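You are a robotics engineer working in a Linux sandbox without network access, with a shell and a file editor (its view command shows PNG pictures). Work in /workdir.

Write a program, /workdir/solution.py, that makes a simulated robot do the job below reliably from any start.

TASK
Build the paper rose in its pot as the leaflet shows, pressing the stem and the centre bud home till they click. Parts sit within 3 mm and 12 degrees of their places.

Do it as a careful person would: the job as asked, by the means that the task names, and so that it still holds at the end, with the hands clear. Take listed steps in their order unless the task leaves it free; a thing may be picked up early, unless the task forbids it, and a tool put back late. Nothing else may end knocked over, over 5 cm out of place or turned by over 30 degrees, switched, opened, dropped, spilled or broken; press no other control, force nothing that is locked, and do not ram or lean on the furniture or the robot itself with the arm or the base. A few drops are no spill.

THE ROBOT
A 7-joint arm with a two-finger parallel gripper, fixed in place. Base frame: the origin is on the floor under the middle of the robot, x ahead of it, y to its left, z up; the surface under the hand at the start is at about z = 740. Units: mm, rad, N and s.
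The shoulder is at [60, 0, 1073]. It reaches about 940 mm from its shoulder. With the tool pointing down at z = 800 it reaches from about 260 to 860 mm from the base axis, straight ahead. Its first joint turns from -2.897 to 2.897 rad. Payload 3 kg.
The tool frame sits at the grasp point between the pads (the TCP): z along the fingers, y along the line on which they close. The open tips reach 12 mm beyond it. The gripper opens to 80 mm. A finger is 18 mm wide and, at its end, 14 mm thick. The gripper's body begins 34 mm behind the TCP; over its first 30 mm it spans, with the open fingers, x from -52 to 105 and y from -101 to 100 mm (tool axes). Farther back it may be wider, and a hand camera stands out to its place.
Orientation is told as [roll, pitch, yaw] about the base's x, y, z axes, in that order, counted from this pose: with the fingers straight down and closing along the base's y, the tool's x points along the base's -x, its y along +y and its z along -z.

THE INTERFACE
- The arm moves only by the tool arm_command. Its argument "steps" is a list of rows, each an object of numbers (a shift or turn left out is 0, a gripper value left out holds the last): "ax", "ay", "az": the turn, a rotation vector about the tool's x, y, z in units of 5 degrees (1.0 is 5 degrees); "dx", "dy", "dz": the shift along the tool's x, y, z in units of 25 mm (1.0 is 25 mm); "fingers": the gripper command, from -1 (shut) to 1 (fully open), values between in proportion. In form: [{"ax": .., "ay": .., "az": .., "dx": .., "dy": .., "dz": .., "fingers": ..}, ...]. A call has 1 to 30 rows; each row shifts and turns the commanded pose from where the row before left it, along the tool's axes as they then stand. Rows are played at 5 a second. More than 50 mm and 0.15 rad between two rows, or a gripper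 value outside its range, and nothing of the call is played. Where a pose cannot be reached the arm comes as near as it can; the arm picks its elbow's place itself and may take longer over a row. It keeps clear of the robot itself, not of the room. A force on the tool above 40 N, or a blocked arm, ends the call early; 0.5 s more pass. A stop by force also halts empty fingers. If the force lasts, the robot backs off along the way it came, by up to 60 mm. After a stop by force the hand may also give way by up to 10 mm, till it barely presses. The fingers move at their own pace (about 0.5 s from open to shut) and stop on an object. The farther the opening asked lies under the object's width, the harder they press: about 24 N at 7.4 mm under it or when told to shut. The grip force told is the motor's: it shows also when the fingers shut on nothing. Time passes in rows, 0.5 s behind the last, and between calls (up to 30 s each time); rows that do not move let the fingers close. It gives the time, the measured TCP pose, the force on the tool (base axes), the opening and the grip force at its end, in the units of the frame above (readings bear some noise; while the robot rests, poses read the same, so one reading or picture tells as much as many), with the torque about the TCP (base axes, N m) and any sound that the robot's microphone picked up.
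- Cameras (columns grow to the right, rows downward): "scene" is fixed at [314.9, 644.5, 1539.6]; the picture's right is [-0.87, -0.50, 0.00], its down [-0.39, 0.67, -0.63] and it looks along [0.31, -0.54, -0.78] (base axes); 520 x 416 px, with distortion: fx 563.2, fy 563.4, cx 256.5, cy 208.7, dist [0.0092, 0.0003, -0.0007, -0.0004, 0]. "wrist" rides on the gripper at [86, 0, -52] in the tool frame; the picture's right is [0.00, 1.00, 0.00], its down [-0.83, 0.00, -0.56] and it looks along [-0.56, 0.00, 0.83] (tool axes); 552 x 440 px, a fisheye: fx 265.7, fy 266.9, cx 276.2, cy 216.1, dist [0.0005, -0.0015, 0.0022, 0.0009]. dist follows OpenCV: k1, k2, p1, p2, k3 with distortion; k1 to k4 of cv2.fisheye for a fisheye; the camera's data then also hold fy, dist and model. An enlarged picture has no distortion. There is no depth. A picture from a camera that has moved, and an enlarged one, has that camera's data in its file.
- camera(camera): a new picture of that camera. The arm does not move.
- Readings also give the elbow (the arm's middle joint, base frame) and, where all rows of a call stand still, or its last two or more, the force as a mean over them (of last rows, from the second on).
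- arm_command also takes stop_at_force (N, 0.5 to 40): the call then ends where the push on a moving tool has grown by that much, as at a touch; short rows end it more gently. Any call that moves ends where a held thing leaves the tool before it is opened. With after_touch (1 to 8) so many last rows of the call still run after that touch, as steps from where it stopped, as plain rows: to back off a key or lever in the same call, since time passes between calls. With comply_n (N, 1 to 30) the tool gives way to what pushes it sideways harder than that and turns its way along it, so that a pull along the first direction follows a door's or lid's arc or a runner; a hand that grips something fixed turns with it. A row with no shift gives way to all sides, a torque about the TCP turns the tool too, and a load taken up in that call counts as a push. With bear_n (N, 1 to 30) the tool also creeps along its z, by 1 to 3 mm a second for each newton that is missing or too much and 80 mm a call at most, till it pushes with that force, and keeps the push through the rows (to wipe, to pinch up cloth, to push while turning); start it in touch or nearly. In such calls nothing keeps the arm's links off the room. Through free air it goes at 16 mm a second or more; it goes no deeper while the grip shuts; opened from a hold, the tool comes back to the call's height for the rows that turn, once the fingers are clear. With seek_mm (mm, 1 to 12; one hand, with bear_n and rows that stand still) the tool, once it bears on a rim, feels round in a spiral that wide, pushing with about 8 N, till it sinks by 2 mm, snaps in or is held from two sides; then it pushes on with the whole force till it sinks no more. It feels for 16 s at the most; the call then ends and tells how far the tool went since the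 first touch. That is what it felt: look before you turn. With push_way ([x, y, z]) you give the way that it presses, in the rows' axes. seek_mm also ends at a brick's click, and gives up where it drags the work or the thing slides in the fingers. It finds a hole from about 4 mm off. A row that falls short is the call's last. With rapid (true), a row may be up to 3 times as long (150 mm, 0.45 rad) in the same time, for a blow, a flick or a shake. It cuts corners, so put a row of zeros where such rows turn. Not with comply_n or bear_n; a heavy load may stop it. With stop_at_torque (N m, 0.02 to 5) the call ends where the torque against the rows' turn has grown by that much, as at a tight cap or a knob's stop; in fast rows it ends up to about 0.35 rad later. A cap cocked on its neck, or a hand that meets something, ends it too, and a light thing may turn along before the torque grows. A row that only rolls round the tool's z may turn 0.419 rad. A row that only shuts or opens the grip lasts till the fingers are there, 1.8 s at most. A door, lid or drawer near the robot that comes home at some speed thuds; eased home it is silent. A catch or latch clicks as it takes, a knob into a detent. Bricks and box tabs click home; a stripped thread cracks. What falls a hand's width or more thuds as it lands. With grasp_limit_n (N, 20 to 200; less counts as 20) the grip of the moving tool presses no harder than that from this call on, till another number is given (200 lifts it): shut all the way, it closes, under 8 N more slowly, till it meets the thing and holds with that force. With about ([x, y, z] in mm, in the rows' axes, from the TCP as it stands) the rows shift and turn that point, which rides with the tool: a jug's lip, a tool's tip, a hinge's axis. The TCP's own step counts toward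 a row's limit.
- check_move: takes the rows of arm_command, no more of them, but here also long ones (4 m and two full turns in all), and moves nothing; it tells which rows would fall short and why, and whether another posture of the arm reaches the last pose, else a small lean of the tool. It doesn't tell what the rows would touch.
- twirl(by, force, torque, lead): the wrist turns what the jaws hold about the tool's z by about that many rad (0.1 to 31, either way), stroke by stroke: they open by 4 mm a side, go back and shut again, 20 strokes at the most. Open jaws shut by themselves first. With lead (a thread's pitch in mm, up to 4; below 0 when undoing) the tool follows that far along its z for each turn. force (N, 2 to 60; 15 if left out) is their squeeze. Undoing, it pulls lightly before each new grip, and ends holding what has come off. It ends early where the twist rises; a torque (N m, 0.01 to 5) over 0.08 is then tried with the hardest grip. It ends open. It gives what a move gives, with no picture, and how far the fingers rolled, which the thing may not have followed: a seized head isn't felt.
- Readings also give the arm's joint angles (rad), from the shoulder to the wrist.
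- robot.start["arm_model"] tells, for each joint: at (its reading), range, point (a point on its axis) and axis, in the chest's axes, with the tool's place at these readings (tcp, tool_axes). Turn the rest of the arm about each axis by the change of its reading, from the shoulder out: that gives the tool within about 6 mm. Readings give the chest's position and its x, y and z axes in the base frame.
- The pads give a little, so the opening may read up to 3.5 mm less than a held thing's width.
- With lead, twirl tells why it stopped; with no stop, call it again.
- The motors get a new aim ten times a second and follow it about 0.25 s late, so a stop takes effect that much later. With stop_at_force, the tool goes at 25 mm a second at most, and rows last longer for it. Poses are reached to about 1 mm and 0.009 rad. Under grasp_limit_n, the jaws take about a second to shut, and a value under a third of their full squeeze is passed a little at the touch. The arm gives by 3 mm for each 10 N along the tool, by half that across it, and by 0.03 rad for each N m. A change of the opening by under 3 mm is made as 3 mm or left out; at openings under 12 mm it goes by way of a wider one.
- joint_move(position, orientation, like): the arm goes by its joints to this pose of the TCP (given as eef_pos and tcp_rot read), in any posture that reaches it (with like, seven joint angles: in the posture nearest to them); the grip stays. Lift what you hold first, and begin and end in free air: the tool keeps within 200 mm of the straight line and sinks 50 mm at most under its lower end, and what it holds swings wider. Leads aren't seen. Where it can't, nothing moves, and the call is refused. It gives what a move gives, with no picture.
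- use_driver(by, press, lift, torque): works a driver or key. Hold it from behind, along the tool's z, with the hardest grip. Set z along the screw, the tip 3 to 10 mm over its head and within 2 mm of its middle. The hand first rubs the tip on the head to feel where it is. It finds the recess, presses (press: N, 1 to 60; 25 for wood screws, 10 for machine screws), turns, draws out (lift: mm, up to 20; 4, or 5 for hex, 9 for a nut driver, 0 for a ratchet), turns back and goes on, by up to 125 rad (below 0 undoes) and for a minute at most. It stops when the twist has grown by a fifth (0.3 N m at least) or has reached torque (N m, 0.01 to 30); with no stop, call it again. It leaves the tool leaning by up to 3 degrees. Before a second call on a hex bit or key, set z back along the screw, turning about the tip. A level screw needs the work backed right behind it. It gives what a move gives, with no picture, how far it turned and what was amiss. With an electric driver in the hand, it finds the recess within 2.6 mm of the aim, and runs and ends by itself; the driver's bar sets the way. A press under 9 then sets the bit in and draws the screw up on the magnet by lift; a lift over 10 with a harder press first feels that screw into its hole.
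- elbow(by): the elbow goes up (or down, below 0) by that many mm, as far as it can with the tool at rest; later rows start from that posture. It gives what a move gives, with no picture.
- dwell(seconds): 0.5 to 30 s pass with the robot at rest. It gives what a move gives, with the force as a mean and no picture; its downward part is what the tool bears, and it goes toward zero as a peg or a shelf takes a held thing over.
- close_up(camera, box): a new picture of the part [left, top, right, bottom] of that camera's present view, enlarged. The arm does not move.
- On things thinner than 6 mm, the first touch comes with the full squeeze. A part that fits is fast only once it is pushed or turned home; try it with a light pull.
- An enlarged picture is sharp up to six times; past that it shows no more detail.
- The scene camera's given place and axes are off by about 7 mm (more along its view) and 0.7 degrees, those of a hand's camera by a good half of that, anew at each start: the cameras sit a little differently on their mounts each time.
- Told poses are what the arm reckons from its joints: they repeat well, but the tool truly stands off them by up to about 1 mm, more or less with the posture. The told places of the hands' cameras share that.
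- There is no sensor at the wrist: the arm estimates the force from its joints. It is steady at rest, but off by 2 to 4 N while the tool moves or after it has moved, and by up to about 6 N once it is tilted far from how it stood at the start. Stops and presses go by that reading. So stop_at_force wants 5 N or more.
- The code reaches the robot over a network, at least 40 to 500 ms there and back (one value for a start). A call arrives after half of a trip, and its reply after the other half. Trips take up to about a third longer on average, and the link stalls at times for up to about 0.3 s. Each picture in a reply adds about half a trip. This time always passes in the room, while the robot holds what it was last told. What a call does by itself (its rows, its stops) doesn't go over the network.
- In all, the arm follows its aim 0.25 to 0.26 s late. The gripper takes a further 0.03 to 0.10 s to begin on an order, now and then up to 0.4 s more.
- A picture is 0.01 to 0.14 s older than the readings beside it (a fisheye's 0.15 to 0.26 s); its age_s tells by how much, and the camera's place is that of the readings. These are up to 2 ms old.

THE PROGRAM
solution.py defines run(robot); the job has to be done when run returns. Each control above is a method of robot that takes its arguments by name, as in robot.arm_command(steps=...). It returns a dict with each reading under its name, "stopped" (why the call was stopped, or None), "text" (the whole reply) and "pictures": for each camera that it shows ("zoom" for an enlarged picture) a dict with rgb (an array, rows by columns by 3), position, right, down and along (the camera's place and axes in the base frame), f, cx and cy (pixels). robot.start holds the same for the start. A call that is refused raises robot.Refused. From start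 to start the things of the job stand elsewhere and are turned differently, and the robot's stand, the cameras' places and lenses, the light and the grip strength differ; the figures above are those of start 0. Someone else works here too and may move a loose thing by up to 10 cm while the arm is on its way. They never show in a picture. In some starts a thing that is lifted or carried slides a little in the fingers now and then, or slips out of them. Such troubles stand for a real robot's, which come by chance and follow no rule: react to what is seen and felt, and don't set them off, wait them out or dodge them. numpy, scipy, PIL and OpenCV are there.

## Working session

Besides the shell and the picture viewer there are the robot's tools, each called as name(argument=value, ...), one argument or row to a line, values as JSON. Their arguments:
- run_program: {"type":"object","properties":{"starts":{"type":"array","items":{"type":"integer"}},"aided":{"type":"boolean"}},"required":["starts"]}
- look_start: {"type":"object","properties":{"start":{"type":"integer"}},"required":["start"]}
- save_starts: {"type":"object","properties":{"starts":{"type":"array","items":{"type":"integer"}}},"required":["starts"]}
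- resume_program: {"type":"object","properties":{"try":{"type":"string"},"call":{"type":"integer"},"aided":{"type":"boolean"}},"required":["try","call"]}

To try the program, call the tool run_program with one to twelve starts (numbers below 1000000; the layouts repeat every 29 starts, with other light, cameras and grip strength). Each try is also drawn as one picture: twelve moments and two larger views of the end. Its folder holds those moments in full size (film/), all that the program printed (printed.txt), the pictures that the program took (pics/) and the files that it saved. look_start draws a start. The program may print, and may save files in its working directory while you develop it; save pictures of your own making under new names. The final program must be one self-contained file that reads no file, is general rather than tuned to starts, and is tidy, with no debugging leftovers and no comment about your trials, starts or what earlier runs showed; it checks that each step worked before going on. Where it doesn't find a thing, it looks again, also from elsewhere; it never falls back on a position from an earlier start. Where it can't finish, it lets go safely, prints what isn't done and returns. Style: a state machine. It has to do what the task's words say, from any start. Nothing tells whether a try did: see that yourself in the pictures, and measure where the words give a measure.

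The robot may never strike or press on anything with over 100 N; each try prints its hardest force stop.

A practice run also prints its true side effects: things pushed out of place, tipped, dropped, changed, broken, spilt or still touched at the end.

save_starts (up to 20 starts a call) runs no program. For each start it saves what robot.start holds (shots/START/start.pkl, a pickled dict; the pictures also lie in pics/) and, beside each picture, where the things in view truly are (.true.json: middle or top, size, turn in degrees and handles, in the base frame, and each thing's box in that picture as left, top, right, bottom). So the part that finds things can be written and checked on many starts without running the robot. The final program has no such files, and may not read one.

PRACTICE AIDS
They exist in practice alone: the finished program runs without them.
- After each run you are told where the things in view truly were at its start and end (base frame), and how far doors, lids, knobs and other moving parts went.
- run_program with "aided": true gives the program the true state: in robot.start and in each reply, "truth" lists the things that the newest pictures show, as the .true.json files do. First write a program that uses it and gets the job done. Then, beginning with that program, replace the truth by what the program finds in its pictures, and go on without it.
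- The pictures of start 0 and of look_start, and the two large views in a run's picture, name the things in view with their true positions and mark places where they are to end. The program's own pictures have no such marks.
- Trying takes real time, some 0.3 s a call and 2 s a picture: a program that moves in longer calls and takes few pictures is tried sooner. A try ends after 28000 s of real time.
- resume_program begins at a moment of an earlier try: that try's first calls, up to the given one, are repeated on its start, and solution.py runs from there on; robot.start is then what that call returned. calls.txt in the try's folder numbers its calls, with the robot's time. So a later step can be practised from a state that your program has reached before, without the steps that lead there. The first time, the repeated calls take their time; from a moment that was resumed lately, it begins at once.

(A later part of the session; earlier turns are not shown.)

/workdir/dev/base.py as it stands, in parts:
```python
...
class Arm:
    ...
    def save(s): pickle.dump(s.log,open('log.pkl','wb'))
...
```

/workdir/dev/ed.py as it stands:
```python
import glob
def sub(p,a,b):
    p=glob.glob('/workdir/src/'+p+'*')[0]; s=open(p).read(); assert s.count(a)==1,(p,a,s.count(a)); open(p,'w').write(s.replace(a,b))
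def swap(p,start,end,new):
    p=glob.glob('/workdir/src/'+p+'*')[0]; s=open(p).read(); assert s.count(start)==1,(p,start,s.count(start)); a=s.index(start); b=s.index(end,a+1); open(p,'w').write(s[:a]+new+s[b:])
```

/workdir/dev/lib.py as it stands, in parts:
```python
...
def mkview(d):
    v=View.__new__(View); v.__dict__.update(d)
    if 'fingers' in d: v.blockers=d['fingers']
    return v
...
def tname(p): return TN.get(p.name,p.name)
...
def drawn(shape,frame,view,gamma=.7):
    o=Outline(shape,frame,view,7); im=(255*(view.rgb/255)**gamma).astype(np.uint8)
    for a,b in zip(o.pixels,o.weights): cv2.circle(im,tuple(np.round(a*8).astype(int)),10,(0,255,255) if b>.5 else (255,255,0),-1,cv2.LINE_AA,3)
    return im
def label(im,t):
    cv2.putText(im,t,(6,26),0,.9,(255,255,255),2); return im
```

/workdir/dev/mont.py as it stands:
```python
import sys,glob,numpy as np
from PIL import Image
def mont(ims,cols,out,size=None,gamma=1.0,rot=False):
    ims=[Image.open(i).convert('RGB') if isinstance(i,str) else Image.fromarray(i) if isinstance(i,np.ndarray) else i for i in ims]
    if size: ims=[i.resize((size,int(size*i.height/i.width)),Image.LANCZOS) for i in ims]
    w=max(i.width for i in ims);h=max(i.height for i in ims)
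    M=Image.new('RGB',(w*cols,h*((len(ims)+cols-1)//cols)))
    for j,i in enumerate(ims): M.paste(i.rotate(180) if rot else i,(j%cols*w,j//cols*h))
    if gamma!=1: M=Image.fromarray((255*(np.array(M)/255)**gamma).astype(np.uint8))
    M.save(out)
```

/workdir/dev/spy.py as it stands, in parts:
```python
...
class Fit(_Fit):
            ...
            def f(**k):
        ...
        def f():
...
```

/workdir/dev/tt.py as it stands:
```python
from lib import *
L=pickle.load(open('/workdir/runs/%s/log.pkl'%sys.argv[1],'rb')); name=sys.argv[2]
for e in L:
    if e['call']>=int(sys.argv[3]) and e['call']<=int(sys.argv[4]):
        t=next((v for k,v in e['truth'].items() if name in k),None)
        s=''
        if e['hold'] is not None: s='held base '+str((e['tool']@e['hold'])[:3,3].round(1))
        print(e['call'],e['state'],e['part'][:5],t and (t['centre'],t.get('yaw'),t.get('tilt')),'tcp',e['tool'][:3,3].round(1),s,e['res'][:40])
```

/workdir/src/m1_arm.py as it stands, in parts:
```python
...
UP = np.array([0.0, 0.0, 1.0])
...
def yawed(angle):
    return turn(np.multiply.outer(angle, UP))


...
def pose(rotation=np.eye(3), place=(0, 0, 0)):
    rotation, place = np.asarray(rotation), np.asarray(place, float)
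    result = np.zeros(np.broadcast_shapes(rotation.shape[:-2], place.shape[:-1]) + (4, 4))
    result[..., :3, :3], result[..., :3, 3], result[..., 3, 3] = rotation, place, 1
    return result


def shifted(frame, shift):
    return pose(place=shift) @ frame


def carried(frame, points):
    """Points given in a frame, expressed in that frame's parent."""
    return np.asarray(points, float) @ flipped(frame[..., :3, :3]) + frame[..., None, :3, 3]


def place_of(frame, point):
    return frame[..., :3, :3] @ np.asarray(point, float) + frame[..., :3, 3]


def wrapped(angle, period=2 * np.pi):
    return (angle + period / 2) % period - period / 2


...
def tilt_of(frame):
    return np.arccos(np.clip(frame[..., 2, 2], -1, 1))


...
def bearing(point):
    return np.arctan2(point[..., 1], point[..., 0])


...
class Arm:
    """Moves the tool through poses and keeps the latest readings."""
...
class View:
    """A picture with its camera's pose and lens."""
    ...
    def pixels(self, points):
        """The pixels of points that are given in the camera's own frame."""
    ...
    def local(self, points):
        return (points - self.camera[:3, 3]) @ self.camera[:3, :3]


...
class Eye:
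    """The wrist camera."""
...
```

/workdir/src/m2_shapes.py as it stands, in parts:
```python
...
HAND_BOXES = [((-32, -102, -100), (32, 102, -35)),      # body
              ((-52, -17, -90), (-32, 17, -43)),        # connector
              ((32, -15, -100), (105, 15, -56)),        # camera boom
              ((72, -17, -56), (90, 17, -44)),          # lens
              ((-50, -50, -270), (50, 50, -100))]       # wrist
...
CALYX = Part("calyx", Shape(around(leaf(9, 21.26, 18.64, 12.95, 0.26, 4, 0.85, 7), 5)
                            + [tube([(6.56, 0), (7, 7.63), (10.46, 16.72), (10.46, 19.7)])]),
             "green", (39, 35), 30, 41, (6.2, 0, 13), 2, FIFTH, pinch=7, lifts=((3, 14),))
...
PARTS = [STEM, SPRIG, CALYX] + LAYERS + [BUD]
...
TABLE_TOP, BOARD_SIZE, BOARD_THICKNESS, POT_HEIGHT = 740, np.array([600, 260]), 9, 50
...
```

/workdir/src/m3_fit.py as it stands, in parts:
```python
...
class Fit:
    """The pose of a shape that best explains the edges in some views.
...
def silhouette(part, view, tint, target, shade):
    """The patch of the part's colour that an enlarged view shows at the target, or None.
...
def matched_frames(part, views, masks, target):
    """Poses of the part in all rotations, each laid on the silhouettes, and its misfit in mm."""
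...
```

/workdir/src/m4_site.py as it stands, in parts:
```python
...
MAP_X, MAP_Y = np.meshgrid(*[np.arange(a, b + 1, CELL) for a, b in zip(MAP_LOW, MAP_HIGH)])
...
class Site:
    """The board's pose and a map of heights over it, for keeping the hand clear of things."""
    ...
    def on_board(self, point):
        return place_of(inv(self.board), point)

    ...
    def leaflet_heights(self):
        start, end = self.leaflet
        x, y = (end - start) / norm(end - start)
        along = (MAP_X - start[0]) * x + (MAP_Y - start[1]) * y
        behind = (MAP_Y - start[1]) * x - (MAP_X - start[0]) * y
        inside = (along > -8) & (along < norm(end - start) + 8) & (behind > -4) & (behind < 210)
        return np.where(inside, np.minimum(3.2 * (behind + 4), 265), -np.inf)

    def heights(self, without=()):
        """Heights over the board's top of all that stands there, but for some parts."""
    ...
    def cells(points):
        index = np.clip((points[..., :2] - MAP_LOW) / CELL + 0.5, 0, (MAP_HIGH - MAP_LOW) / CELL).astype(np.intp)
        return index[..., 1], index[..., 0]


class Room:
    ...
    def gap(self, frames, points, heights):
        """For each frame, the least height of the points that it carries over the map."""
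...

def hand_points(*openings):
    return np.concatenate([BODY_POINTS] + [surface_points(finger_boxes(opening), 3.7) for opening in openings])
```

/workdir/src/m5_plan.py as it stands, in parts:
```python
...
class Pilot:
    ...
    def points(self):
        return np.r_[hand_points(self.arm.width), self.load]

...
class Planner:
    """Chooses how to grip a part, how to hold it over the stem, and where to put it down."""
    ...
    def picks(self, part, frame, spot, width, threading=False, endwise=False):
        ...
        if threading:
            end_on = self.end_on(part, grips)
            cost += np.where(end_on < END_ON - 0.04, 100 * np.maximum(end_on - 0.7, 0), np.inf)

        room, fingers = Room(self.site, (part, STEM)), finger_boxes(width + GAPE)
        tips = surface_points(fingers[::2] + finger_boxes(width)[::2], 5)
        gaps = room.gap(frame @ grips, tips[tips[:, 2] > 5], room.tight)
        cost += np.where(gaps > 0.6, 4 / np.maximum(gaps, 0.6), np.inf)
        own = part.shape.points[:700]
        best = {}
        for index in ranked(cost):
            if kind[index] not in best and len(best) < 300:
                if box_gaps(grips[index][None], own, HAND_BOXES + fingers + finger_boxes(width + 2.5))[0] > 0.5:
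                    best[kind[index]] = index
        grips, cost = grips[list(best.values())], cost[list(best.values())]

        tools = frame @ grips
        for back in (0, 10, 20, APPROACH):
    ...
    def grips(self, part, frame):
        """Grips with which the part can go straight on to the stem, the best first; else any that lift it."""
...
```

```bash
cd /workdir; python dev/tt.py 033_start30 red 501 890; cat dev/tf.py; python dev/tf.py 033_start30 red 501 545
```

```text
501 locate red p ([451.0, 241.0, 751.0], -75.0, 0) tcp [523.  203.  842.9]  
510 reach red p ([451.0, 241.0, 751.0], -75.0, 0) tcp [443.1 233.7 808. ]  
518 grasp red p ([451.0, 240.0, 796.0], -73.0, 2) tcp [446.1 236.5 813. ] held base [458.5 246.  788.5] 
530 inspect red p ([451.0, 240.0, 796.0], -73.0, 2) tcp [446.3 236.6 812.9] held base [457.4 244.8 789.2] 
532 aim red p ([555.0, 548.0, 957.0], 138.0, 38) tcp [552.1 543.2 974.3] held base [554.2 546.2 947.2] 
541 thread red p ([581.0, 497.0, 909.0], 144.0, 41) tcp [579.3 490.1 926.2] held base [580.3 492.7 899.8] SETBACK it does not go on
678 recover red p ([582.0, 497.0, 939.0], 144.0, 41) tcp [579.3 490.1 956.2] held base [580.3 492.7 929.8] 
680 inspect red p ([582.0, 497.0, 939.0], 144.0, 41) tcp [579.2 490.3 956.2] held base [580.5 493.3 929.6] 
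682 aim red p ([635.0, 502.0, 959.0], 145.0, 42) tcp [632.2 495.8 975.6] held base [633.6 499.  949. ] 
690 thread red p ([578.0, 496.0, 909.0], 157.0, 41) tcp [575.8 488.9 926. ] held base [577.4 490.5 900. ] SETBACK it has shifted in the hand
751 recover red p ([578.0, 496.0, 938.0], 157.0, 41) tcp [575.7 489.1 955.2] held base [577.3 490.7 929.2] 
752 inspect red p ([578.0, 496.0, 939.0], 157.0, 41) tcp [575.5 489.1 955.5] held base [577.  490.3 929.6] 
754 aim red p ([605.0, 551.0, 954.0], 87.0, 38) tcp [598.5 551.5 970.9] held base [599.2 549.9 945. ] 
763 thread red p ([582.0, 493.0, 909.0], 87.0, 36) tcp [575.7 493.4 926.3] held base [575.7 491.6 900.5] SETBACK it has shifted in the hand
832 recover red p ([582.0, 493.0, 939.0], 87.0, 36) tcp [575.9 493.  956.1] held base [575.8 491.2 930.3] 
833 put_down red p ([610.0, 275.0, 761.0], -65.0, 59) tcp [608.9 275.6 809.1]  
842 locate red p ([610.0, 275.0, 761.0], -65.0, 59) tcp [560.  337.4 855.8]  
850 reach red p ([610.0, 275.0, 761.0], -65.0, 59) tcp [638.8 292.2 806.8]  
857 grasp red p ([610.0, 274.0, 806.0], -64.0, 60) tcp [622.2 282.3 815.7] held base [602.7 269.8 799. ] 
864 inspect red p ([610.0, 274.0, 807.0], -64.0, 60) tcp [622.3 282.2 816.8] held base [602.5 268.4 800.2] 
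866 aim red p ([553.0, 539.0, 959.0], -46.0, 0) tcp [552.4 538.  976.9] held base [553.9 540.  947.7] 
874 thread red p ([577.0, 492.0, 877.0], -46.0, 0) tcp [576.2 491.2 894.7] held base [577.9 493.6 865.4] 
886 release red p ([578.0, 493.0, 872.0], -46.0, 0) tcp [576.5 490.5 923.7]  
888 verify red p ([578.0, 493.0, 872.0], -46.0, 0) tcp [581.6 556.  938.7]  
from lib import *
L=pickle.load(open('/workdir/runs/%s/log.pkl'%sys.argv[1],'rb')); name=sys.argv[2]; ims=[]
P=next(p for p in PARTS if name in p.name)
for e in L:
    if e['call']>=int(sys.argv[3]) and e['call']<=int(sys.argv[4]) and e['state'] in('grasp','inspect','thread'):
        G={}
        for f in e['fits']: G.setdefault(f['views'][0]['rgb'].tobytes()[:20000],[]).append(f)
        for g in G.values():
            f=g[0]
            for h in g:
                if h['q']>f['q']+.02: f=h
            t=next((v for k,v in f['truth'].items() if name in k),None); W=f['tool']@f['frame']
            mid=P.shape.middle if P is not BUD else 16*UP
            print(e['call'],e['state'],len(g),'q %.2f'%f['q'],'true',t['centre'],t.get('tilt'),t.get('yaw'),'est',place_of(W,mid).round(1),np.degrees(tilt_of(W)).round(),'in tool',place_of(inv(f['tool']),t['centre']).round(1))
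            ims.append(label(drawn(P.shape,f['frame'],mkview(f['views'][0])),'%d %.2f'%(e['call'],f['q'])))
from PIL import Image
n=len(ims); W=min(n,5); H=(n+W-1)//W; o=np.zeros((H*320,W*320,3),np.uint8)
for i,im in enumerate(ims): o[i//W*320:i//W*320+320,i%W*320:i%W*320+320]=cv2.resize(im,(320,320),interpolation=cv2.INTER_AREA)
Image.fromarray(o).save('/tmp/m.png')
518 grasp 1 q 0.69 true [452.0, 240.0, 751.0] 2 -73.0 est [451.2 240.3 753.8] 37.0 in tool [ 4.1  0.4 18.7]
530 inspect 1 q 0.71 true [451.0, 240.0, 796.0] 2 -73.0 est [451.1 240.4 797.5] 38.0 in tool [ 3.3  0.  17.6]
541 thread 1 q 0.68 true [579.0, 495.0, 910.0] 38 138.0 est [578.3 493.  911.9] 1.0 in tool [ 3.2  0.1 18.4]
541 thread 1 q 0.68 true [579.0, 494.0, 910.0] 39 138.0 est [578.6 491.4 911.5] 1.0 in tool [ 2.9  0.7 18. ]
541 thread 1 q 0.71 true [579.0, 496.0, 910.0] 39 138.0 est [578.6 493.4 911.8] 0.0 in tool [ 3.4  0.5 17.9]
541 thread 1 q 0.70 true [580.0, 496.0, 910.0] 39 139.0 est [578.2 492.3 911.6] 0.0 in tool [ 2.4 -0.2 18. ]
541 thread 1 q 0.73 true [579.0, 496.0, 909.0] 39 140.0 est [577.6 492.5 911.4] 0.0 in tool [ 3.4 -0.  18.1]
541 thread 1 q 0.70 true [578.0, 495.0, 909.0] 39 140.0 est [577.  491.5 910.7] 1.0 in tool [ 3.2  0.4 17.4]
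541 thread 1 q 0.70 true [581.0, 498.0, 909.0] 39 139.0 est [579.3 494.3 911.5] 1.0 in tool [ 3.2 -0.2 18.2]
541 thread 1 q 0.73 true [580.0, 495.0, 909.0] 40 140.0 est [579.2 491.4 910.6] 0.0 in tool [ 3.2  0.6 17.5]
541 thread 1 q 0.68 true [579.0, 498.0, 910.0] 40 140.0 est [578.4 495.1 911.7] 1.0 in tool [ 3.4  0.5 17.8]
541 thread 1 q 0.70 true [577.0, 495.0, 910.0] 41 142.0 est [576.2 492.7 911.3] 0.0 in tool [ 3.5  0.  17.4]
541 thread 1 q 0.67 true [581.0, 497.0, 909.0] 41 143.0 est [580.  493.8 911.2] 1.0 in tool [ 3.4  0.1 18.5]
```

```bash
cd /workdir/dev; cat > t_loc.py <<'E'
from lib import *
L=pickle.load(open('/workdir/runs/%s/log.pkl'%sys.argv[1],'rb')); call=int(sys.argv[2])
def mksite(e):
    s=Site(e['site']['board']); s.leaflet=e['site']['leaflet']; s.tint=e['site']['tint']; s.clutter=e['site']['clutter']
    N={p.name:p for p in PARTS}; s.loose={N[k]:v for k,v in e['site']['loose'].items()}; s.placed={N[k]:v for k,v in e['site']['placed'].items()}
    return s
i=next(i for i,e in enumerate(L) if e['call']==call and e['state']=='locate'); e=L[i]; P=next(p for p in PARTS if p.name==e['part'])
s=mksite(L[i-1]); target=place_of(s.loose[P],P.shape.middle); f=e['fits'][0]; V=[mkview(v) for v in f['views']]
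t=e['truth'][tname(P)]; print(t,target)
ims=[label(drawn(P.shape,f['frame'],v,.5),'%.2f'%f['q']) for v in V]
g=pose(yawed(rad(t['yaw'])+P.phase),np.array(t['centre'])-P.shape.middle)
F=Fit(P.shape,g,V,[3,3,3,.2,.2,.2]); print(F.quality,np.degrees(tilt_of(F.frame)),place_of(F.frame,P.shape.middle))
ims+=[label(drawn(P.shape,F.frame,v,.5),'%.2f'%F.quality) for v in V]
for shade in (9,.55):
    M=[silhouette(P,v,s.tint,target,shade) for v in V]
    ims+=[np.dstack([m*255]*3).astype(np.uint8) for m in M]
    fr,mis=matched_frames(P,V,M,target); o=np.argsort(mis)
    print(shade,[(int(np.degrees(tilt_of(fr[k]))),round(mis[k],2)) for k in o[:12]],'upright',mis[:8].round(2))
from PIL import Image
Image.fromarray(np.vstack([np.hstack([cv2.resize(a,(380,380)) for a in ims[k:k+4]]) for k in (0,4)])).save('/tmp/m.png')
E
OMP_NUM_THREADS=1 python t_loc.py 033_start30 501
```

```text
{'name': 'red petal layer', 'centre': [451.0, 241.0, 751.0], 'size': [26.0, 26.0, 22.0], 'yaw': -75.0, 'tilt': 0, 'foot_top_z': [740.0, 762.0]} [450.44446319 233.39865766 752.        ]
0.8319570857348831 0.4498895223401202 [451.60477147 240.17873255 751.58922187]
9 [(150, np.float64(2.29)), (162, np.float64(2.3)), (162, np.float64(2.36)), (150, np.float64(2.37)), (150, np.float64(2.38)), (136, np.float64(2.39)), (141, np.float64(2.39)), (141, np.float64(2.4)), (154, np.float64(2.4)), (158, np.float64(2.41)), (158, np.float64(2.41)), (170, np.float64(2.42))] upright [3.38 3.42 3.47 3.57 3.59 3.63 3.55 3.43]
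0.55 [(136, np.float64(7.31)), (136, np.float64(7.32)), (136, np.float64(7.34)), (150, np.float64(7.41)), (144, np.float64(7.41)), (136, np.float64(7.41)), (150, np.float64(7.42)), (136, np.float64(7.43)), (136, np.float64(7.45)), (144, np.float64(7.45)), (150, np.float64(7.45)), (136, np.float64(7.46))] upright [11.41 11.46 11.45 11.45 11.38 11.38 11.36 11.4 ]
```

View /tmp/m.png

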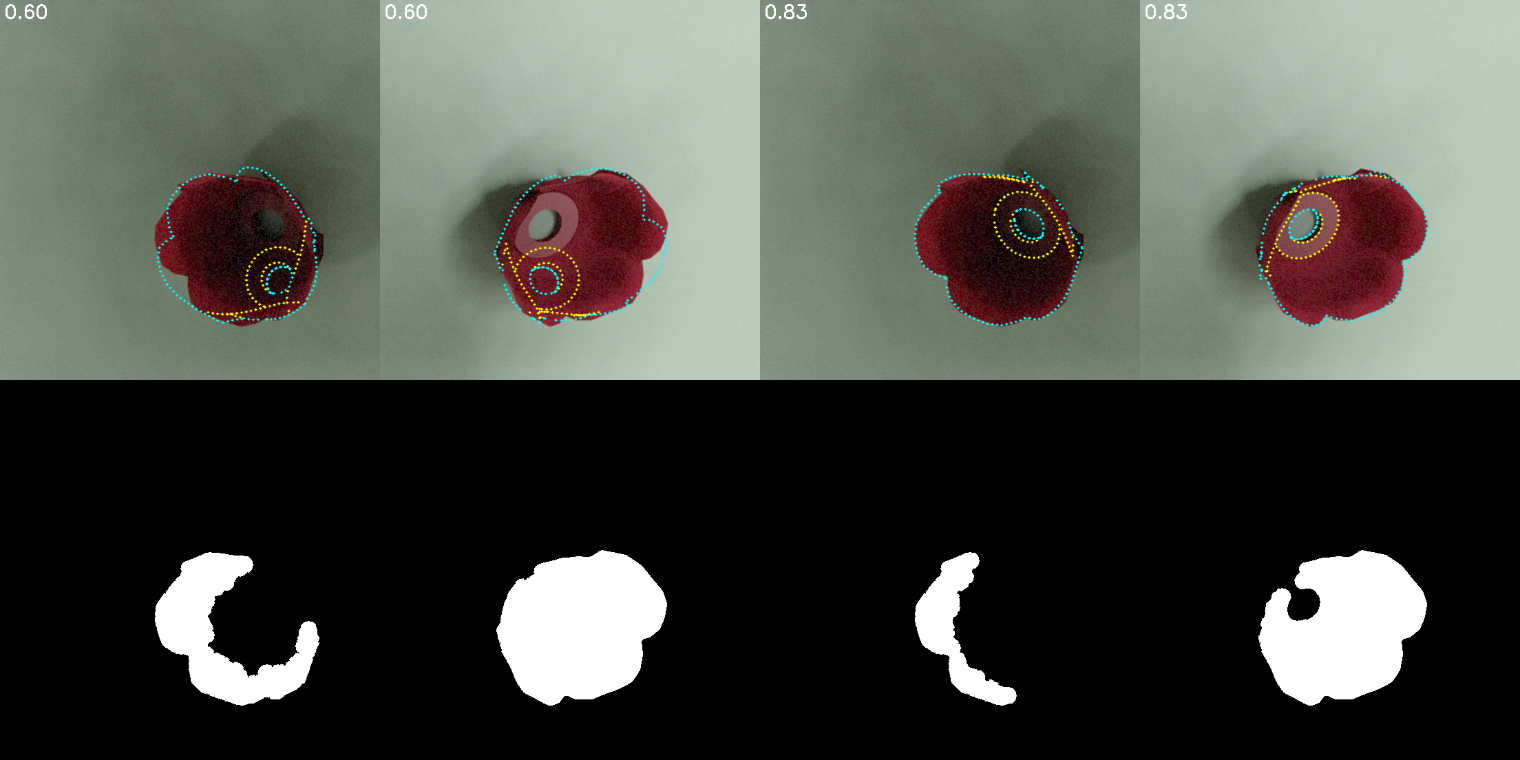

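```bash
cd /workdir/dev; cat >> lib.py <<'E'
def mksite(e):
    s=Site(e['site']['board']); s.leaflet=e['site']['leaflet']; s.tint=e['site']['tint']; s.clutter=e['site']['clutter']
    N={p.name:p for p in PARTS}; s.loose={N[k]:v for k,v in e['site']['loose'].items()}; s.placed={N[k]:v for k,v in e['site']['placed'].items()}
    return s
E
cat t_flip.py | head -40; python - <<'E'
from lib import *
L=pickle.load(open('/workdir/runs/033_start32/log.pkl','rb'))
e=next(e for e in L if e['call']==283 and e['state']=='locate'); s=mksite(e); f=s.loose[CALYX]
print(e['truth']['green calyx'], f.round(2), s.leaflet, s.on_board(f[:3,3]))
H=s.heights((CALYX,)); x,y,_=s.on_board(f[:3,3]); i,j=s.cells(np.array([x,y,0]))
print(H[i-20:i+21:2,j-20:j+21:2].round().astype(int))
fit=e['fits'][0]; from PIL import Image
Image.fromarray(np.hstack([drawn(CALYX.shape,fit['frame'],mkview(v)) for v in fit['views']])).save('/tmp/m.png')
E
```

```text
from lib import *
class Rb: start=pickle.load(open('/workdir/shots/0/start.pkl','rb'))
arm=Arm(Rb); eye=Eye(arm)
L=pickle.load(open('/workdir/runs/029_start10/log.pkl','rb'))
e=next(e for e in L if e['call']==242)
s=Site(e['site']['board']); N={p.name:p for p in PARTS}
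s.leaflet=e['site']['leaflet']; s.clutter=e['site']['clutter']; s.loose={N[k]:v for k,v in e['site']['loose'].items()}; s.placed={N[k]:v for k,v in e['site']['placed'].items()}
P=Planner(arm,eye,s); at=s.loose.pop(CALYX)[:3,3]
for p in PARTS[1:]:
  for tilt,yaw in ((180,0),(180,50),(90,0),(90,120),(90,240)) if p is not BUD else ((90,0),(90,60),(90,120),(90,180),(90,240),(90,300)):
    if tilt==90 and p not in (BUD,LAYERS[-1]): continue
    R=yawed(rad(yaw))@turn([rad(tilt),0,0]); f=pose(R,at); f[2,3]+=s.board[2,3]-carried(f,p.shape.corners)[:,2].min()
    old=s.loose.get(p); s.loose[p]=f; t=time.time(); g=P.grips(p,f); t=time.time()-t; del s.loose[p]
    if g:
        n=len(g); g=g[0]; arm.width=g.width; T=P.put_downs(p,inv(g.tool))
        F=T[0]@inv(g.tool)
        print(p.name[:6],tilt,yaw,n,'pick %.0f'%(np.degrees(tool_tilt(f@g.tool))*np.sign((f@g.tool)[2,0])),'rel %.0f'%np.degrees(tool_tilt(g.tool)),'w',g.width,'place %.0f'%(np.degrees(tool_tilt(T[0]))*np.sign(T[0][2,0])),'-> %.0f'%np.degrees(tilt_of(F)),'fall %.1f'%(carried(F,p.shape.corners)[:,2].min()-s.board[2,3]),'%.1fs'%t, 'endon %.2f'%P.end_on(p,g.tool))
    else: print(p.name,tilt,'none')
    if old is not None: s.loose[p]=old
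{'name': 'green calyx', 'centre': [780.0, 157.0, 754.0], 'size': [39.0, 41.0, 20.0], 'yaw': 80.0, 'tilt': 148, 'foot_top_z': [732.0, 775.0]} [[ -0.76   0.43   0.49 775.61]
 [  0.39   0.9   -0.2  157.62]
 [ -0.53   0.04  -0.85 762.23]
 [  0.     0.     0.     1.  ]] [[-232.         167.0616508]
 [ 170.         174.4014411]] [-66.19010308 159.07120646  13.23350679]
[[  0   0   0   0   0   0   0   0   0   0   0   0   0   0   0   0   0   0   0   0   0]
 [  0   0   0   0   0   0   0   0   0   0   0   0   0   0   0   0   0   0   0   0   0]
 [  0   0   0   0   0   0   0   0   0   0   0   0   0   0   0   0   0   0   0   0   0]
 [ -9  -9  -9  -9  -9  -9  -9  -9  -9  -9  -9  -9  -9  -9  -9  -9  -9  -9  -9  -9  -9]
 [ -9  -9  -9  -9  -9  -9  -9  -9  -9  -9  -9  -9  -9  -9  -9  -9  -9  -9  -9  -9  -9]
 [ -9  -9  -9  -9  -9  -9  -9  -9  -9  -9  -9  -9  -9  -9  -9  -9  -9  -9  -9  -9  -9]
 [ -9  -9  -9  -9  -9  -9  -9  -9  -9  -9  -9  -9  -9  -9  -9  -9  -9  -9  -9  -9  -9]
 [ -9  -9  -9  -9  -9  -9  -9  -9  -9  -9  -9  -9  -9  -9  -9  -9  -9  -9  -9  -9  -9]
 [ -9  -9  -9  -9  -9  -9  -9  -9  -9  -9  -9  -9  -9  -9  -9  -9  -9  -9  -9  -9  -9]
 [ -9  -9  -9  -9  -9  -9  -9  -9  -9  -9  -9  -9  -9  -9  -9  -9  -9  -9  -9  -9  -9]
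 [ -9  -9  -9  -9  -9  -9  -9  -9  -9  -9  -9  -9  -9  -9  -9  -9  -9  -9  -9  -9  -9]
 [ -9  -9  -9  -9  -9  -9  -9  -9  -9  -9  -9  -9  -9  -9  -9  -9  -9  -9  -9  -9  -9]
 [  8   8   8   8   8   7   7   7   7   6   6   6   6   5   5   5   5   4   4   4   4]
 [ 21  21  21  21  20  20  20  20  19  19  19  19  18  18  18  18  18  17  17  17  17]
 [ 34  34  34  33  33  33  33  32  32  32  32  31  31  31  31  31  30  30  30  30  29]
 [ 47  47  46  46  46  46  45  45  45  45  44  44  44  44  44  43  43  43  43  42  42]
 [ 60  59  59  59  59  58  58  58  58  58  57  57  57  57  56  56  56  56  55  55  55]
 [ 72  72  72  72  71  71  71  71  71  70  70  70  70  69  69  69  69  68  68  68  68]
 [ 85  85  85  85  84  84  84  84  83  83  83  83  82  82  82  82  81  81  81  81  81]
 [ 98  98  98  97  97  97  97  96  96  96  96  95  95  95  95  95  94  94  94  94  93]
 [111 111 110 110 110 110 109 109 109 109 108 108 108 108 108 107 107 107 107 106 106]]
```

View /tmp/m.png

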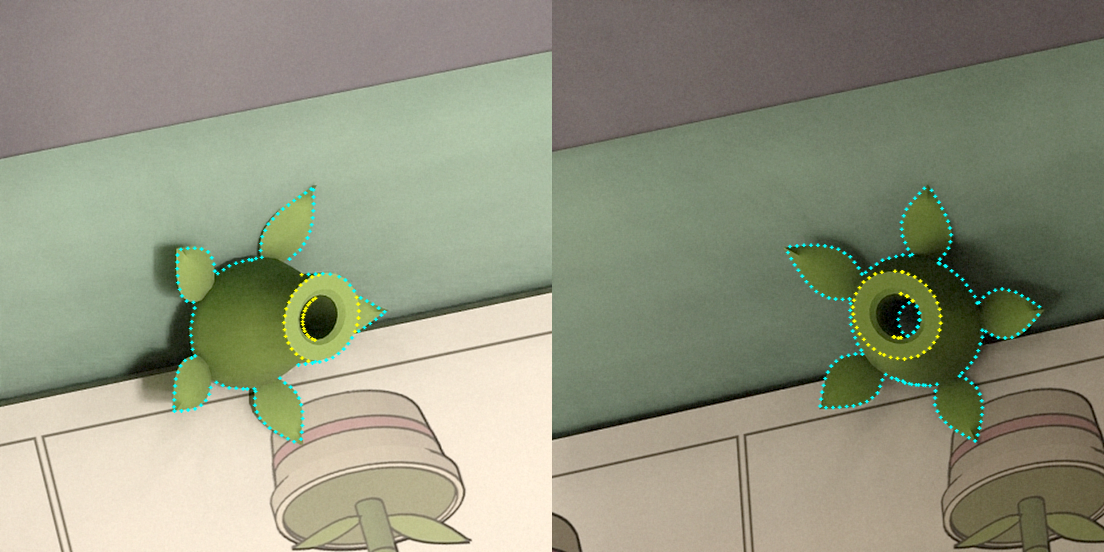

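```bash
cd /workdir/dev; python - <<'E'
from lib import *
for d in sorted(glob.glob('/workdir/runs/03[23]_start*/log.pkl')):
    L=pickle.load(open(d,'rb')); e=next(e for e in L if e['state']=='survey'); t=L[-1]['truth'].get('rose leaflet'); s=mksite(e)
    c=s.on_board(t['centre']); a,b=s.leaflet; u=(b-a)/norm(b-a); n=np.array([-u[1],u[0]])
    print(d[14:25],t['size'],t.get('tilt'),t['foot_top_z'],'behind %.1f along %.1f len %.0f'%((c[:2]-a)@n,(c[:2]-(a+b)/2)@u,norm(b-a)),'dyaw %.1f'%np.degrees(wrapped(rad(t['yaw'])-bearing(s.board[:3,0])-bearing(u))),s.leaflet[:,1].round())
print(t)
E
```

```text
032_start23 [420.0, 193.0, 265.0] 0 [740.0, 1005.0] behind 102.1 along -2.2 len 415 dyaw 0.0 [197. 175.]
032_start24 [420.0, 193.0, 265.0] 0 [740.0, 1005.0] behind 101.3 along -2.0 len 416 dyaw -0.1 [200. 157.]
032_start25 [420.0, 193.0, 265.0] 0 [740.0, 1005.0] behind 101.1 along -3.6 len 417 dyaw 0.6 [175. 199.]
032_start26 [420.0, 193.0, 265.0] 0 [740.0, 1005.0] behind 100.9 along -0.3 len 417 dyaw 0.4 [153. 179.]
032_start31 [420.0, 193.0, 265.0] 0 [740.0, 1005.0] behind 100.6 along -2.7 len 416 dyaw 0.0 [164. 153.]
032_start36 [420.0, 193.0, 265.0] 0 [740.0, 1005.0] behind 101.9 along -0.2 len 419 dyaw -0.4 [165. 186.]
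032_start40 [420.0, 193.0, 265.0] 0 [740.0, 1005.0] behind 101.6 along -3.5 len 418 dyaw -0.1 [184. 173.]
032_start41 [420.0, 193.0, 265.0] 0 [740.0, 1005.0] behind 100.8 along 0.7 len 416 dyaw 0.5 [157. 194.]
033_start29 [420.0, 193.0, 265.0] 0 [740.0, 1005.0] behind 102.0 along -0.8 len 414 dyaw -0.4 [157. 159.]
033_start30 [420.0, 193.0, 265.0] 0 [740.0, 1005.0] behind 101.5 along -1.5 len 417 dyaw -0.2 [183. 159.]
033_start32 [420.0, 193.0, 265.0] 0 [740.0, 1005.0] behind 100.1 along 0.2 len 418 dyaw -0.5 [167. 175.]
033_start33 [420.0, 193.0, 265.0] 0 [740.0, 1005.0] behind 102.4 along -1.1 len 415 dyaw 0.4 [155. 188.]
033_start34 [420.0, 193.0, 265.0] 0 [740.0, 1005.0] behind 101.5 along -0.7 len 415 dyaw -0.3 [148. 179.]
033_start35 [420.0, 193.0, 265.0] 0 [740.0, 1005.0] behind 100.6 along -2.1 len 416 dyaw -0.4 [191. 151.]
033_start37 [420.0, 193.0, 265.0] 0 [740.0, 1005.0] behind 101.7 along -0.6 len 415 dyaw -0.5 [169. 202.]
033_start38 [420.0, 193.0, 265.0] 0 [740.0, 1005.0] behind 100.2 along -6.5 len 416 dyaw 0.6 [192. 181.]
{'name': 'rose leaflet', 'centre': [955.0, 104.0, 873.0], 'size': [420.0, 193.0, 265.0], 'yaw': -91.0, 'tilt': 0, 'foot_top_z': [740.0, 1005.0]}
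```

```bash
cd /workdir/dev; python - <<'E'
from lib import *
from PIL import Image
ims=[]
for n in (0,3):
    S=pickle.load(open('/workdir/shots/%d/start.pkl'%n,'rb')); v=View(S['pictures']['scene'])
    T=json.load(open(glob.glob('/workdir/shots/%d/**/*scene*.true.json'%n,recursive=True)[0]))
    T=T if isinstance(T,list) else next(x for x in T.values() if isinstance(x,list))
    t=next(t for t in T if 'leaflet' in t['name']); F=pose(yawed(rad(t['yaw'])),t['centre'])
    im=cv2.resize(v.rgb,None,fx=1.5,fy=1.5)
    for top,c in ((0,(255,0,0)),(38,(0,0,255))):
        P=np.array([[-210,-96.5,-132.5],[210,-96.5,-132.5],[210,top,132.5],[-210,top,132.5]])
        cv2.polylines(im,[(1.5*v.pixels(v.local(carried(F,P)))).round().astype(np.int32)],True,c,1)
    ims.append(im)
Image.fromarray(np.hstack(ims)).save('/tmp/m.png')
E
```

```text
Traceback (most recent call last):
  File "<stdin>", line 8, in <module>
StopIteration
```

View /tmp/m.png

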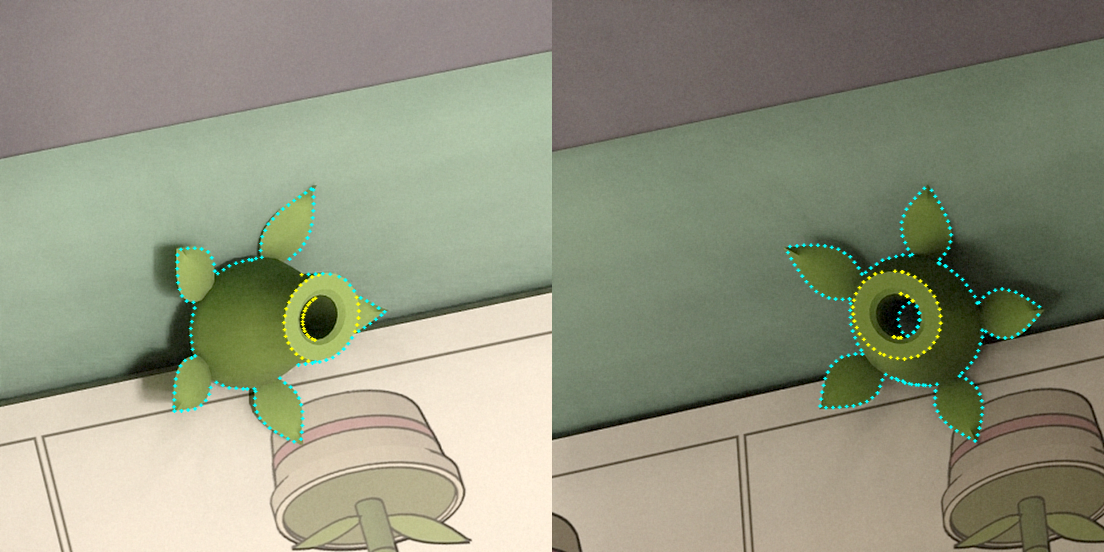

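```bash
cd /workdir/dev; ls ../runs/033_start32/pics | head -5; python - <<'E'
from lib import *
from PIL import Image
ims=[]
for n in (29,32):
    d='/workdir/runs/033_start%d/'%n; f=sorted(glob.glob(d+'pics/*scene.png'))[0]
    S=json.load(open(f[:-3]+'json')); S['rgb']=np.array(Image.open(f).convert('RGB')); v=View(S)
    t=pickle.load(open(d+'log.pkl','rb'))[-1]['truth']['rose leaflet']; F=pose(yawed(rad(t['yaw'])),t['centre'])
    im=cv2.resize(v.rgb,None,fx=1.5,fy=1.5)
    for top,c in ((0,(255,0,0)),(38,(0,0,255))):
        P=np.array([[-210,-96.5,-132.5],[210,-96.5,-132.5],[210,top,132.5],[-210,top,132.5]])
        cv2.polylines(im,[(1.5*v.pixels(v.local(carried(F,P)))).round().astype(np.int32)],True,c,1)
    ims.append(im)
Image.fromarray(np.hstack(ims)).save('/tmp/m.png')
E
```

```text
000_scene.json
000_scene.png
000_wrist.json
000_wrist.png
001_scene.json
```

View /tmp/m.png

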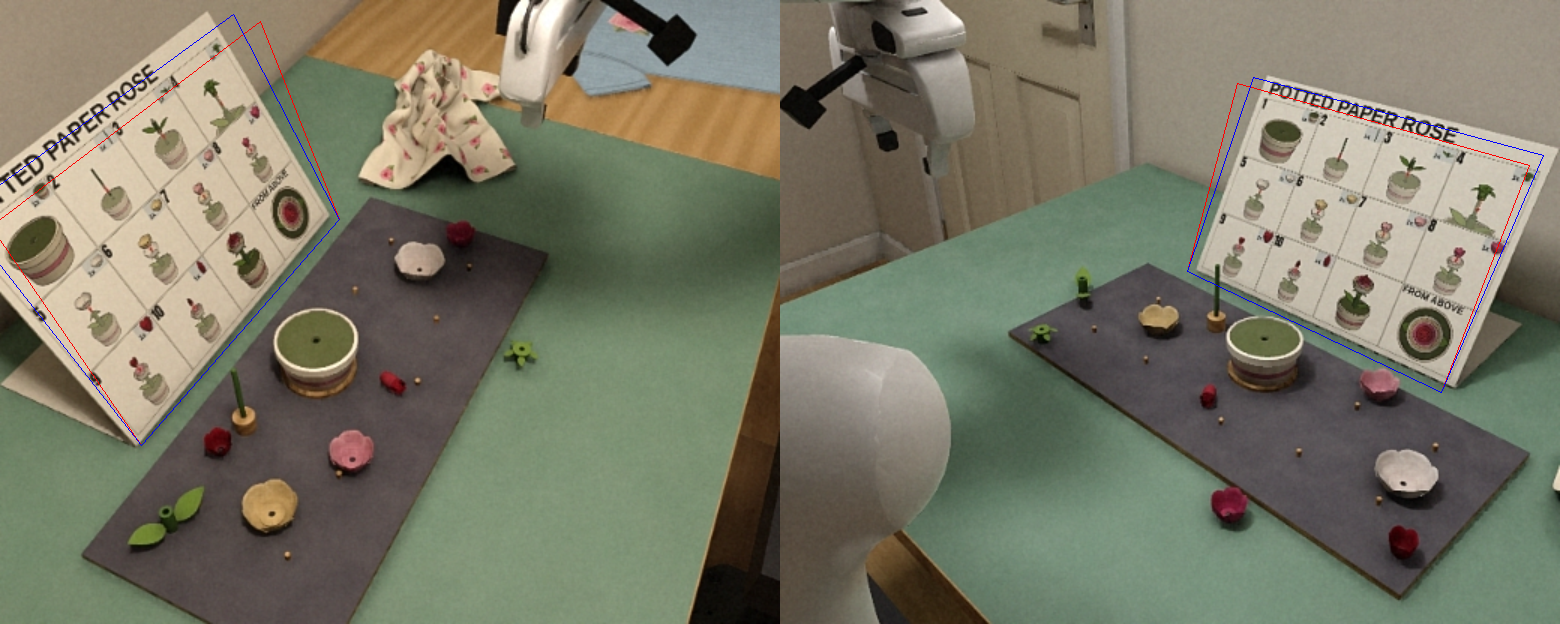

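```bash
cd /workdir/dev; cat > t_fallen.py <<'E'
from lib import *
from scipy.spatial import ConvexHull
class Rb: start=pickle.load(open('/workdir/shots/0/start.pkl','rb'))
seed=int(sys.argv[1]); N=int(sys.argv[2]); rng=np.random.default_rng(seed)
arm=Arm(Rb); eye=Eye(arm)
def rests(p):
    c=p.shape.corners; H=ConvexHull(c); com=p.shape.points.mean(0)*[0,0,1]; d=-(H.equations[:,:3]@com+H.equations[:,3]); return H,com,d
def resting(p):
    H,com,d=rests(p); n=rng.normal(size=3); n/=norm(n); c=p.shape.corners-com
    for k in range(400):
        m=n+rng.normal(size=(30,3))*.05; m/=norm(m,axis=1,keepdims=True); m=np.r_[[n],m]; n=m[(m@c.T).max(1).argmin()]
    R=Rotation.align_vectors([-UP],[n])[0].as_matrix(); return yawed(rng.uniform(0,7))@R
runs=sorted(glob.glob('/workdir/runs/03[23]_start*/log.pkl')); sites=[]
for d in runs:
    L=pickle.load(open(d,'rb')); sites.append({e['part']:mksite(e) for e in L[::-1] if e['state']=='aim'})
for k in range(N):
    S=sites[rng.integers(len(sites))]; p=PARTS[rng.integers(1,9)]
    if p.name not in S: continue
    s=S[p.name]; s.loose.pop(p,None); R=resting(p)
    a,b=s.leaflet; u=(b-a)/norm(b-a); n=np.array([-u[1],u[0]])
    bare=s.heights(); bare[np.isfinite(s.leaflet_heights())]=-9
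    beh=(MAP_X-a[0])*n[0]+(MAP_Y-a[1])*n[1]; bare=np.maximum(bare,1.57*(beh-4.5)-9)
    xy=np.array([0,60])+rng.normal(size=2)*60; way=rng.normal(size=2); way/=norm(way)
    if (xy-a)@n>0: way=-n
    for j in range(200):
        f=pose(R,np.r_[xy,0]-R@p.shape.middle); q=carried(f,p.shape.points); h=bare[s.cells(q)]; dz=(h-q[:,2]).max(); low=(q[:,2]+dz).min()
        if low<.5 or (abs(low-50)<.5 and norm(xy-[0,40])<35): break
        xy=xy+way
    else: continue
    F=s.board@shifted(f,dz*UP); s.loose[p]=F; t=time.time(); g=Planner(arm,eye,s).grips(p,F); del s.loose[p]
    print(p.name[:6],'xy',xy.round(),'r %.0f beh %.0f low %.0f tilt %.0f'%(norm(xy-[0,40]),(xy-a)@n,low,np.degrees(tilt_of(F))),len(g) or 'NONE','%.1fs'%(time.time()-t),flush=True)
E
export OMP_NUM_THREADS=1; (python t_fallen.py 1 70 > /tmp/f1.txt &  python t_fallen.py 2 70 > /tmp/f2.txt; wait); cat /tmp/f1.txt /tmp/f2.txt | wc -l; grep -h NONE /tmp/f1.txt /tmp/f2.txt
```

```text
134
centre xy [ -4. 165.] r 126 beh -10 low -9 tilt 92 NONE 1.6s
red pe xy [ 18. 102.] r 64 beh -56 low 0 tilt 61 NONE 3.5s
red pe xy [57. 82.] r 70 beh -88 low 0 tilt 61 NONE 1.7s
white  xy [ 15. 135.] r 96 beh -24 low -0 tilt 0 NONE 3.7s
pale p xy [-62.  73.] r 70 beh -88 low 0 tilt 0 NONE 3.8s
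centre xy [-49. 136.] r 108 beh -53 low -0 tilt 92 NONE 3.4s
calyx xy [-97.  95.] r 111 beh -83 low 0 tilt 50 NONE 1.5s
white  xy [-64.  91.] r 81 beh -82 low 0 tilt 180 NONE 2.2s
centre xy [-63.  52.] r 64 beh -138 low 0 tilt 92 NONE 1.8s
cream  xy [61. 82.] r 74 beh -85 low 0 tilt 0 NONE 3.9s
red pe xy [61. 43.] r 61 beh -144 low 0 tilt 61 NONE 1.2s
red pe xy [61. 54.] r 63 beh -132 low 0 tilt 61 NONE 1.7s
deep p xy [-55.  79.] r 67 beh -92 low 0 tilt 0 NONE 2.4s
white  xy [-67. 149.] r 128 beh -42 low -0 tilt 180 NONE 2.2s
leaf s xy [  7. -52.] r 93 beh -232 low 0 tilt 70 NONE 2.7s
pale p xy [-45.  94.] r 70 beh -79 low 0 tilt 0 NONE 2.2s
calyx xy [65. 23.] r 68 beh -161 low 0 tilt 51 NONE 0.3s
red pe xy [-34. 138.] r 104 beh -34 low -3 tilt 61 NONE 1.8s
centre xy [ -1. -20.] r 60 beh -195 low 0 tilt 92 NONE 0.8s
leaf s xy [89. 18.] r 91 beh -147 low 0 tilt 112 NONE 1.5s
white  xy [-21. 160.] r 121 beh -18 low -9 tilt 0 NONE 2.1s
centre xy [-16. -17.] r 60 beh -197 low 0 tilt 92 NONE 0.8s
calyx xy [ 50. 102.] r 80 beh -56 low 0 tilt 50 NONE 0.7s
pale p xy [-15. 109.] r 70 beh -80 low 0 tilt 0 NONE 2.2s
cream  xy [48. 97.] r 75 beh -61 low 0 tilt 0 NONE 4.1s
pale p xy [63. 76.] r 72 beh -82 low 0 tilt 180 NONE 2.3s
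pale p xy [-32. 106.] r 73 beh -81 low 0 tilt 180 NONE 2.2s
calyx xy [-59. 117.] r 97 beh -63 low 0 tilt 50 NONE 0.6s
red pe xy [-96. 117.] r 123 beh -77 low 0 tilt 62 NONE 2.8s
centre xy [  4. 175.] r 135 beh -9 low -9 tilt 92 NONE 1.4s
calyx xy [-74. 120.] r 109 beh -54 low 0 tilt 0 NONE 2.2s
calyx xy [ 30. 102.] r 69 beh -75 low 0 tilt 180 NONE 2.7s
red pe xy [ 37. 103.] r 73 beh -65 low 0 tilt 180 NONE 2.6s
pale p xy [  2. 123.] r 83 beh -51 low 0 tilt 0 NONE 3.6s
red pe xy [-63.  43.] r 63 beh -137 low 0 tilt 61 NONE 1.2s
deep p xy [ 47. 103.] r 79 beh -76 low 0 tilt 180 NONE 2.2s
red pe xy [-16. -22.] r 64 beh -180 low 0 tilt 61 NONE 1.1s
leaf s xy [ 15. 128.] r 90 beh -31 low -0 tilt 70 NONE 4.3s
red pe xy [-60.  65.] r 65 beh -107 low 0 tilt 61 NONE 0.7s
calyx xy [66.  7.] r 74 beh -179 low 0 tilt 50 NONE 0.3s
leaf s xy [-55.  79.] r 67 beh -90 low 0 tilt 70 NONE 1.7s
deep p xy [ 30. 109.] r 75 beh -72 low 0 tilt 0 NONE 2.2s
leaf s xy [-29. 131.] r 95 beh -44 low -0 tilt 112 NONE 3.5s
centre xy [-33. 178.] r 142 beh -10 low -9 tilt 92 NONE 1.1s
cream  xy [ -3. 158.] r 118 beh -7 low -1 tilt 0 NONE 1.3s
red pe xy [ 96. 155.] r 150 beh 2 low -0 tilt 61 NONE 1.1s
pale p xy [-32. 103.] r 71 beh -79 low 0 tilt 0 NONE 2.2s
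cream  xy [119. 169.] r 176 beh -7 low -0 tilt 0 NONE 1.1s
```

```bash
cd /workdir; cp -r src dev/src_033; cd dev; python - <<'E'
from ed import *
sub('m4','''        inside = (along > -8) & (along < norm(end - start) + 8) & (behind > -4) & (behind < 210)
        return np.where(inside, np.minimum(3.2 * (behind + 4), 265), -np.inf)''','''        inside = (along > -8) & (along < norm(end - start) + 8) & (behind > -4) & (behind < 210)
        return np.where(inside, np.minimum(1.9 * behind - BOARD_THICKNESS, 265), -np.inf)''')
sub('m5','''        own = part.shape.points[:700]
''','''        clear = np.flatnonzero(np.isfinite(cost))
        cost[clear[room.gap(frame @ grips[clear], BODY_EDGES, room.tight) < 1.5]] = np.inf
        own = part.shape.points[:700]
''')
sub('m4','''

def hand_points(''','''BODY_EDGES = np.concatenate([np.linspace((x, low[1], high[2]), (x, high[1], high[2]), (high[1] - low[1]) // 17 + 1)
                             for low, high in HAND_BOXES[:4] for x in (low[0], high[0])])


def hand_points(''')
E
export OMP_NUM_THREADS=1; (python t_fallen.py 1 70 > /tmp/f1.txt &  python t_fallen.py 2 70 > /tmp/f2.txt; wait); cat /tmp/f1.txt /tmp/f2.txt | wc -l; grep -h NONE /tmp/f1.txt /tmp/f2.txt
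```

```text
134
centre xy [ -4. 165.] r 126 beh -10 low -9 tilt 92 NONE 0.7s
red pe xy [ 18. 102.] r 64 beh -56 low 0 tilt 61 NONE 0.7s
red pe xy [57. 82.] r 70 beh -88 low 0 tilt 61 NONE 0.6s
pale p xy [-62.  73.] r 70 beh -88 low 0 tilt 0 NONE 1.2s
centre xy [-49. 136.] r 108 beh -53 low -0 tilt 92 NONE 0.7s
calyx xy [-97.  95.] r 111 beh -83 low 0 tilt 50 NONE 0.5s
centre xy [-63.  52.] r 64 beh -138 low 0 tilt 92 NONE 0.7s
red pe xy [61. 43.] r 61 beh -144 low 0 tilt 61 NONE 0.6s
red pe xy [61. 54.] r 63 beh -132 low 0 tilt 61 NONE 0.7s
white  xy [-67. 149.] r 128 beh -42 low -0 tilt 180 NONE 1.0s
leaf s xy [  7. -52.] r 93 beh -232 low 0 tilt 70 NONE 0.9s
pale p xy [-45.  94.] r 70 beh -79 low 0 tilt 0 NONE 1.0s
calyx xy [65. 23.] r 68 beh -161 low 0 tilt 51 NONE 0.3s
red pe xy [-34. 138.] r 104 beh -34 low -3 tilt 61 NONE 0.6s
centre xy [ -1. -20.] r 60 beh -195 low 0 tilt 92 NONE 0.7s
leaf s xy [89. 18.] r 91 beh -147 low 0 tilt 112 NONE 0.9s
centre xy [-16. -17.] r 60 beh -197 low 0 tilt 92 NONE 0.7s
calyx xy [ 50. 102.] r 80 beh -56 low 0 tilt 50 NONE 0.3s
cream  xy [48. 97.] r 75 beh -61 low 0 tilt 0 NONE 1.1s
pale p xy [-32. 106.] r 73 beh -81 low 0 tilt 180 NONE 0.8s
calyx xy [-59. 117.] r 97 beh -63 low 0 tilt 50 NONE 0.3s
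red pe xy [-96. 117.] r 123 beh -77 low 0 tilt 62 NONE 0.9s
centre xy [  4. 175.] r 135 beh -9 low -9 tilt 92 NONE 0.7s
calyx xy [ 30. 102.] r 69 beh -75 low 0 tilt 180 NONE 0.6s
red pe xy [ 37. 103.] r 73 beh -65 low 0 tilt 180 NONE 0.9s
pale p xy [  2. 123.] r 83 beh -51 low 0 tilt 0 NONE 1.2s
red pe xy [-63.  43.] r 63 beh -137 low 0 tilt 61 NONE 0.7s
red pe xy [-16. -22.] r 64 beh -180 low 0 tilt 61 NONE 0.7s
leaf s xy [ 15. 128.] r 90 beh -31 low -0 tilt 70 NONE 0.6s
red pe xy [-60.  65.] r 65 beh -107 low 0 tilt 61 NONE 0.7s
calyx xy [66.  7.] r 74 beh -179 low 0 tilt 50 NONE 0.3s
leaf s xy [-55.  79.] r 67 beh -90 low 0 tilt 70 NONE 0.8s
deep p xy [ 30. 109.] r 75 beh -72 low 0 tilt 0 NONE 1.2s
leaf s xy [-29. 131.] r 95 beh -44 low -0 tilt 112 NONE 0.5s
centre xy [-33. 178.] r 142 beh -10 low -9 tilt 92 NONE 0.7s
cream  xy [ -3. 158.] r 118 beh -7 low -1 tilt 0 NONE 1.0s
```

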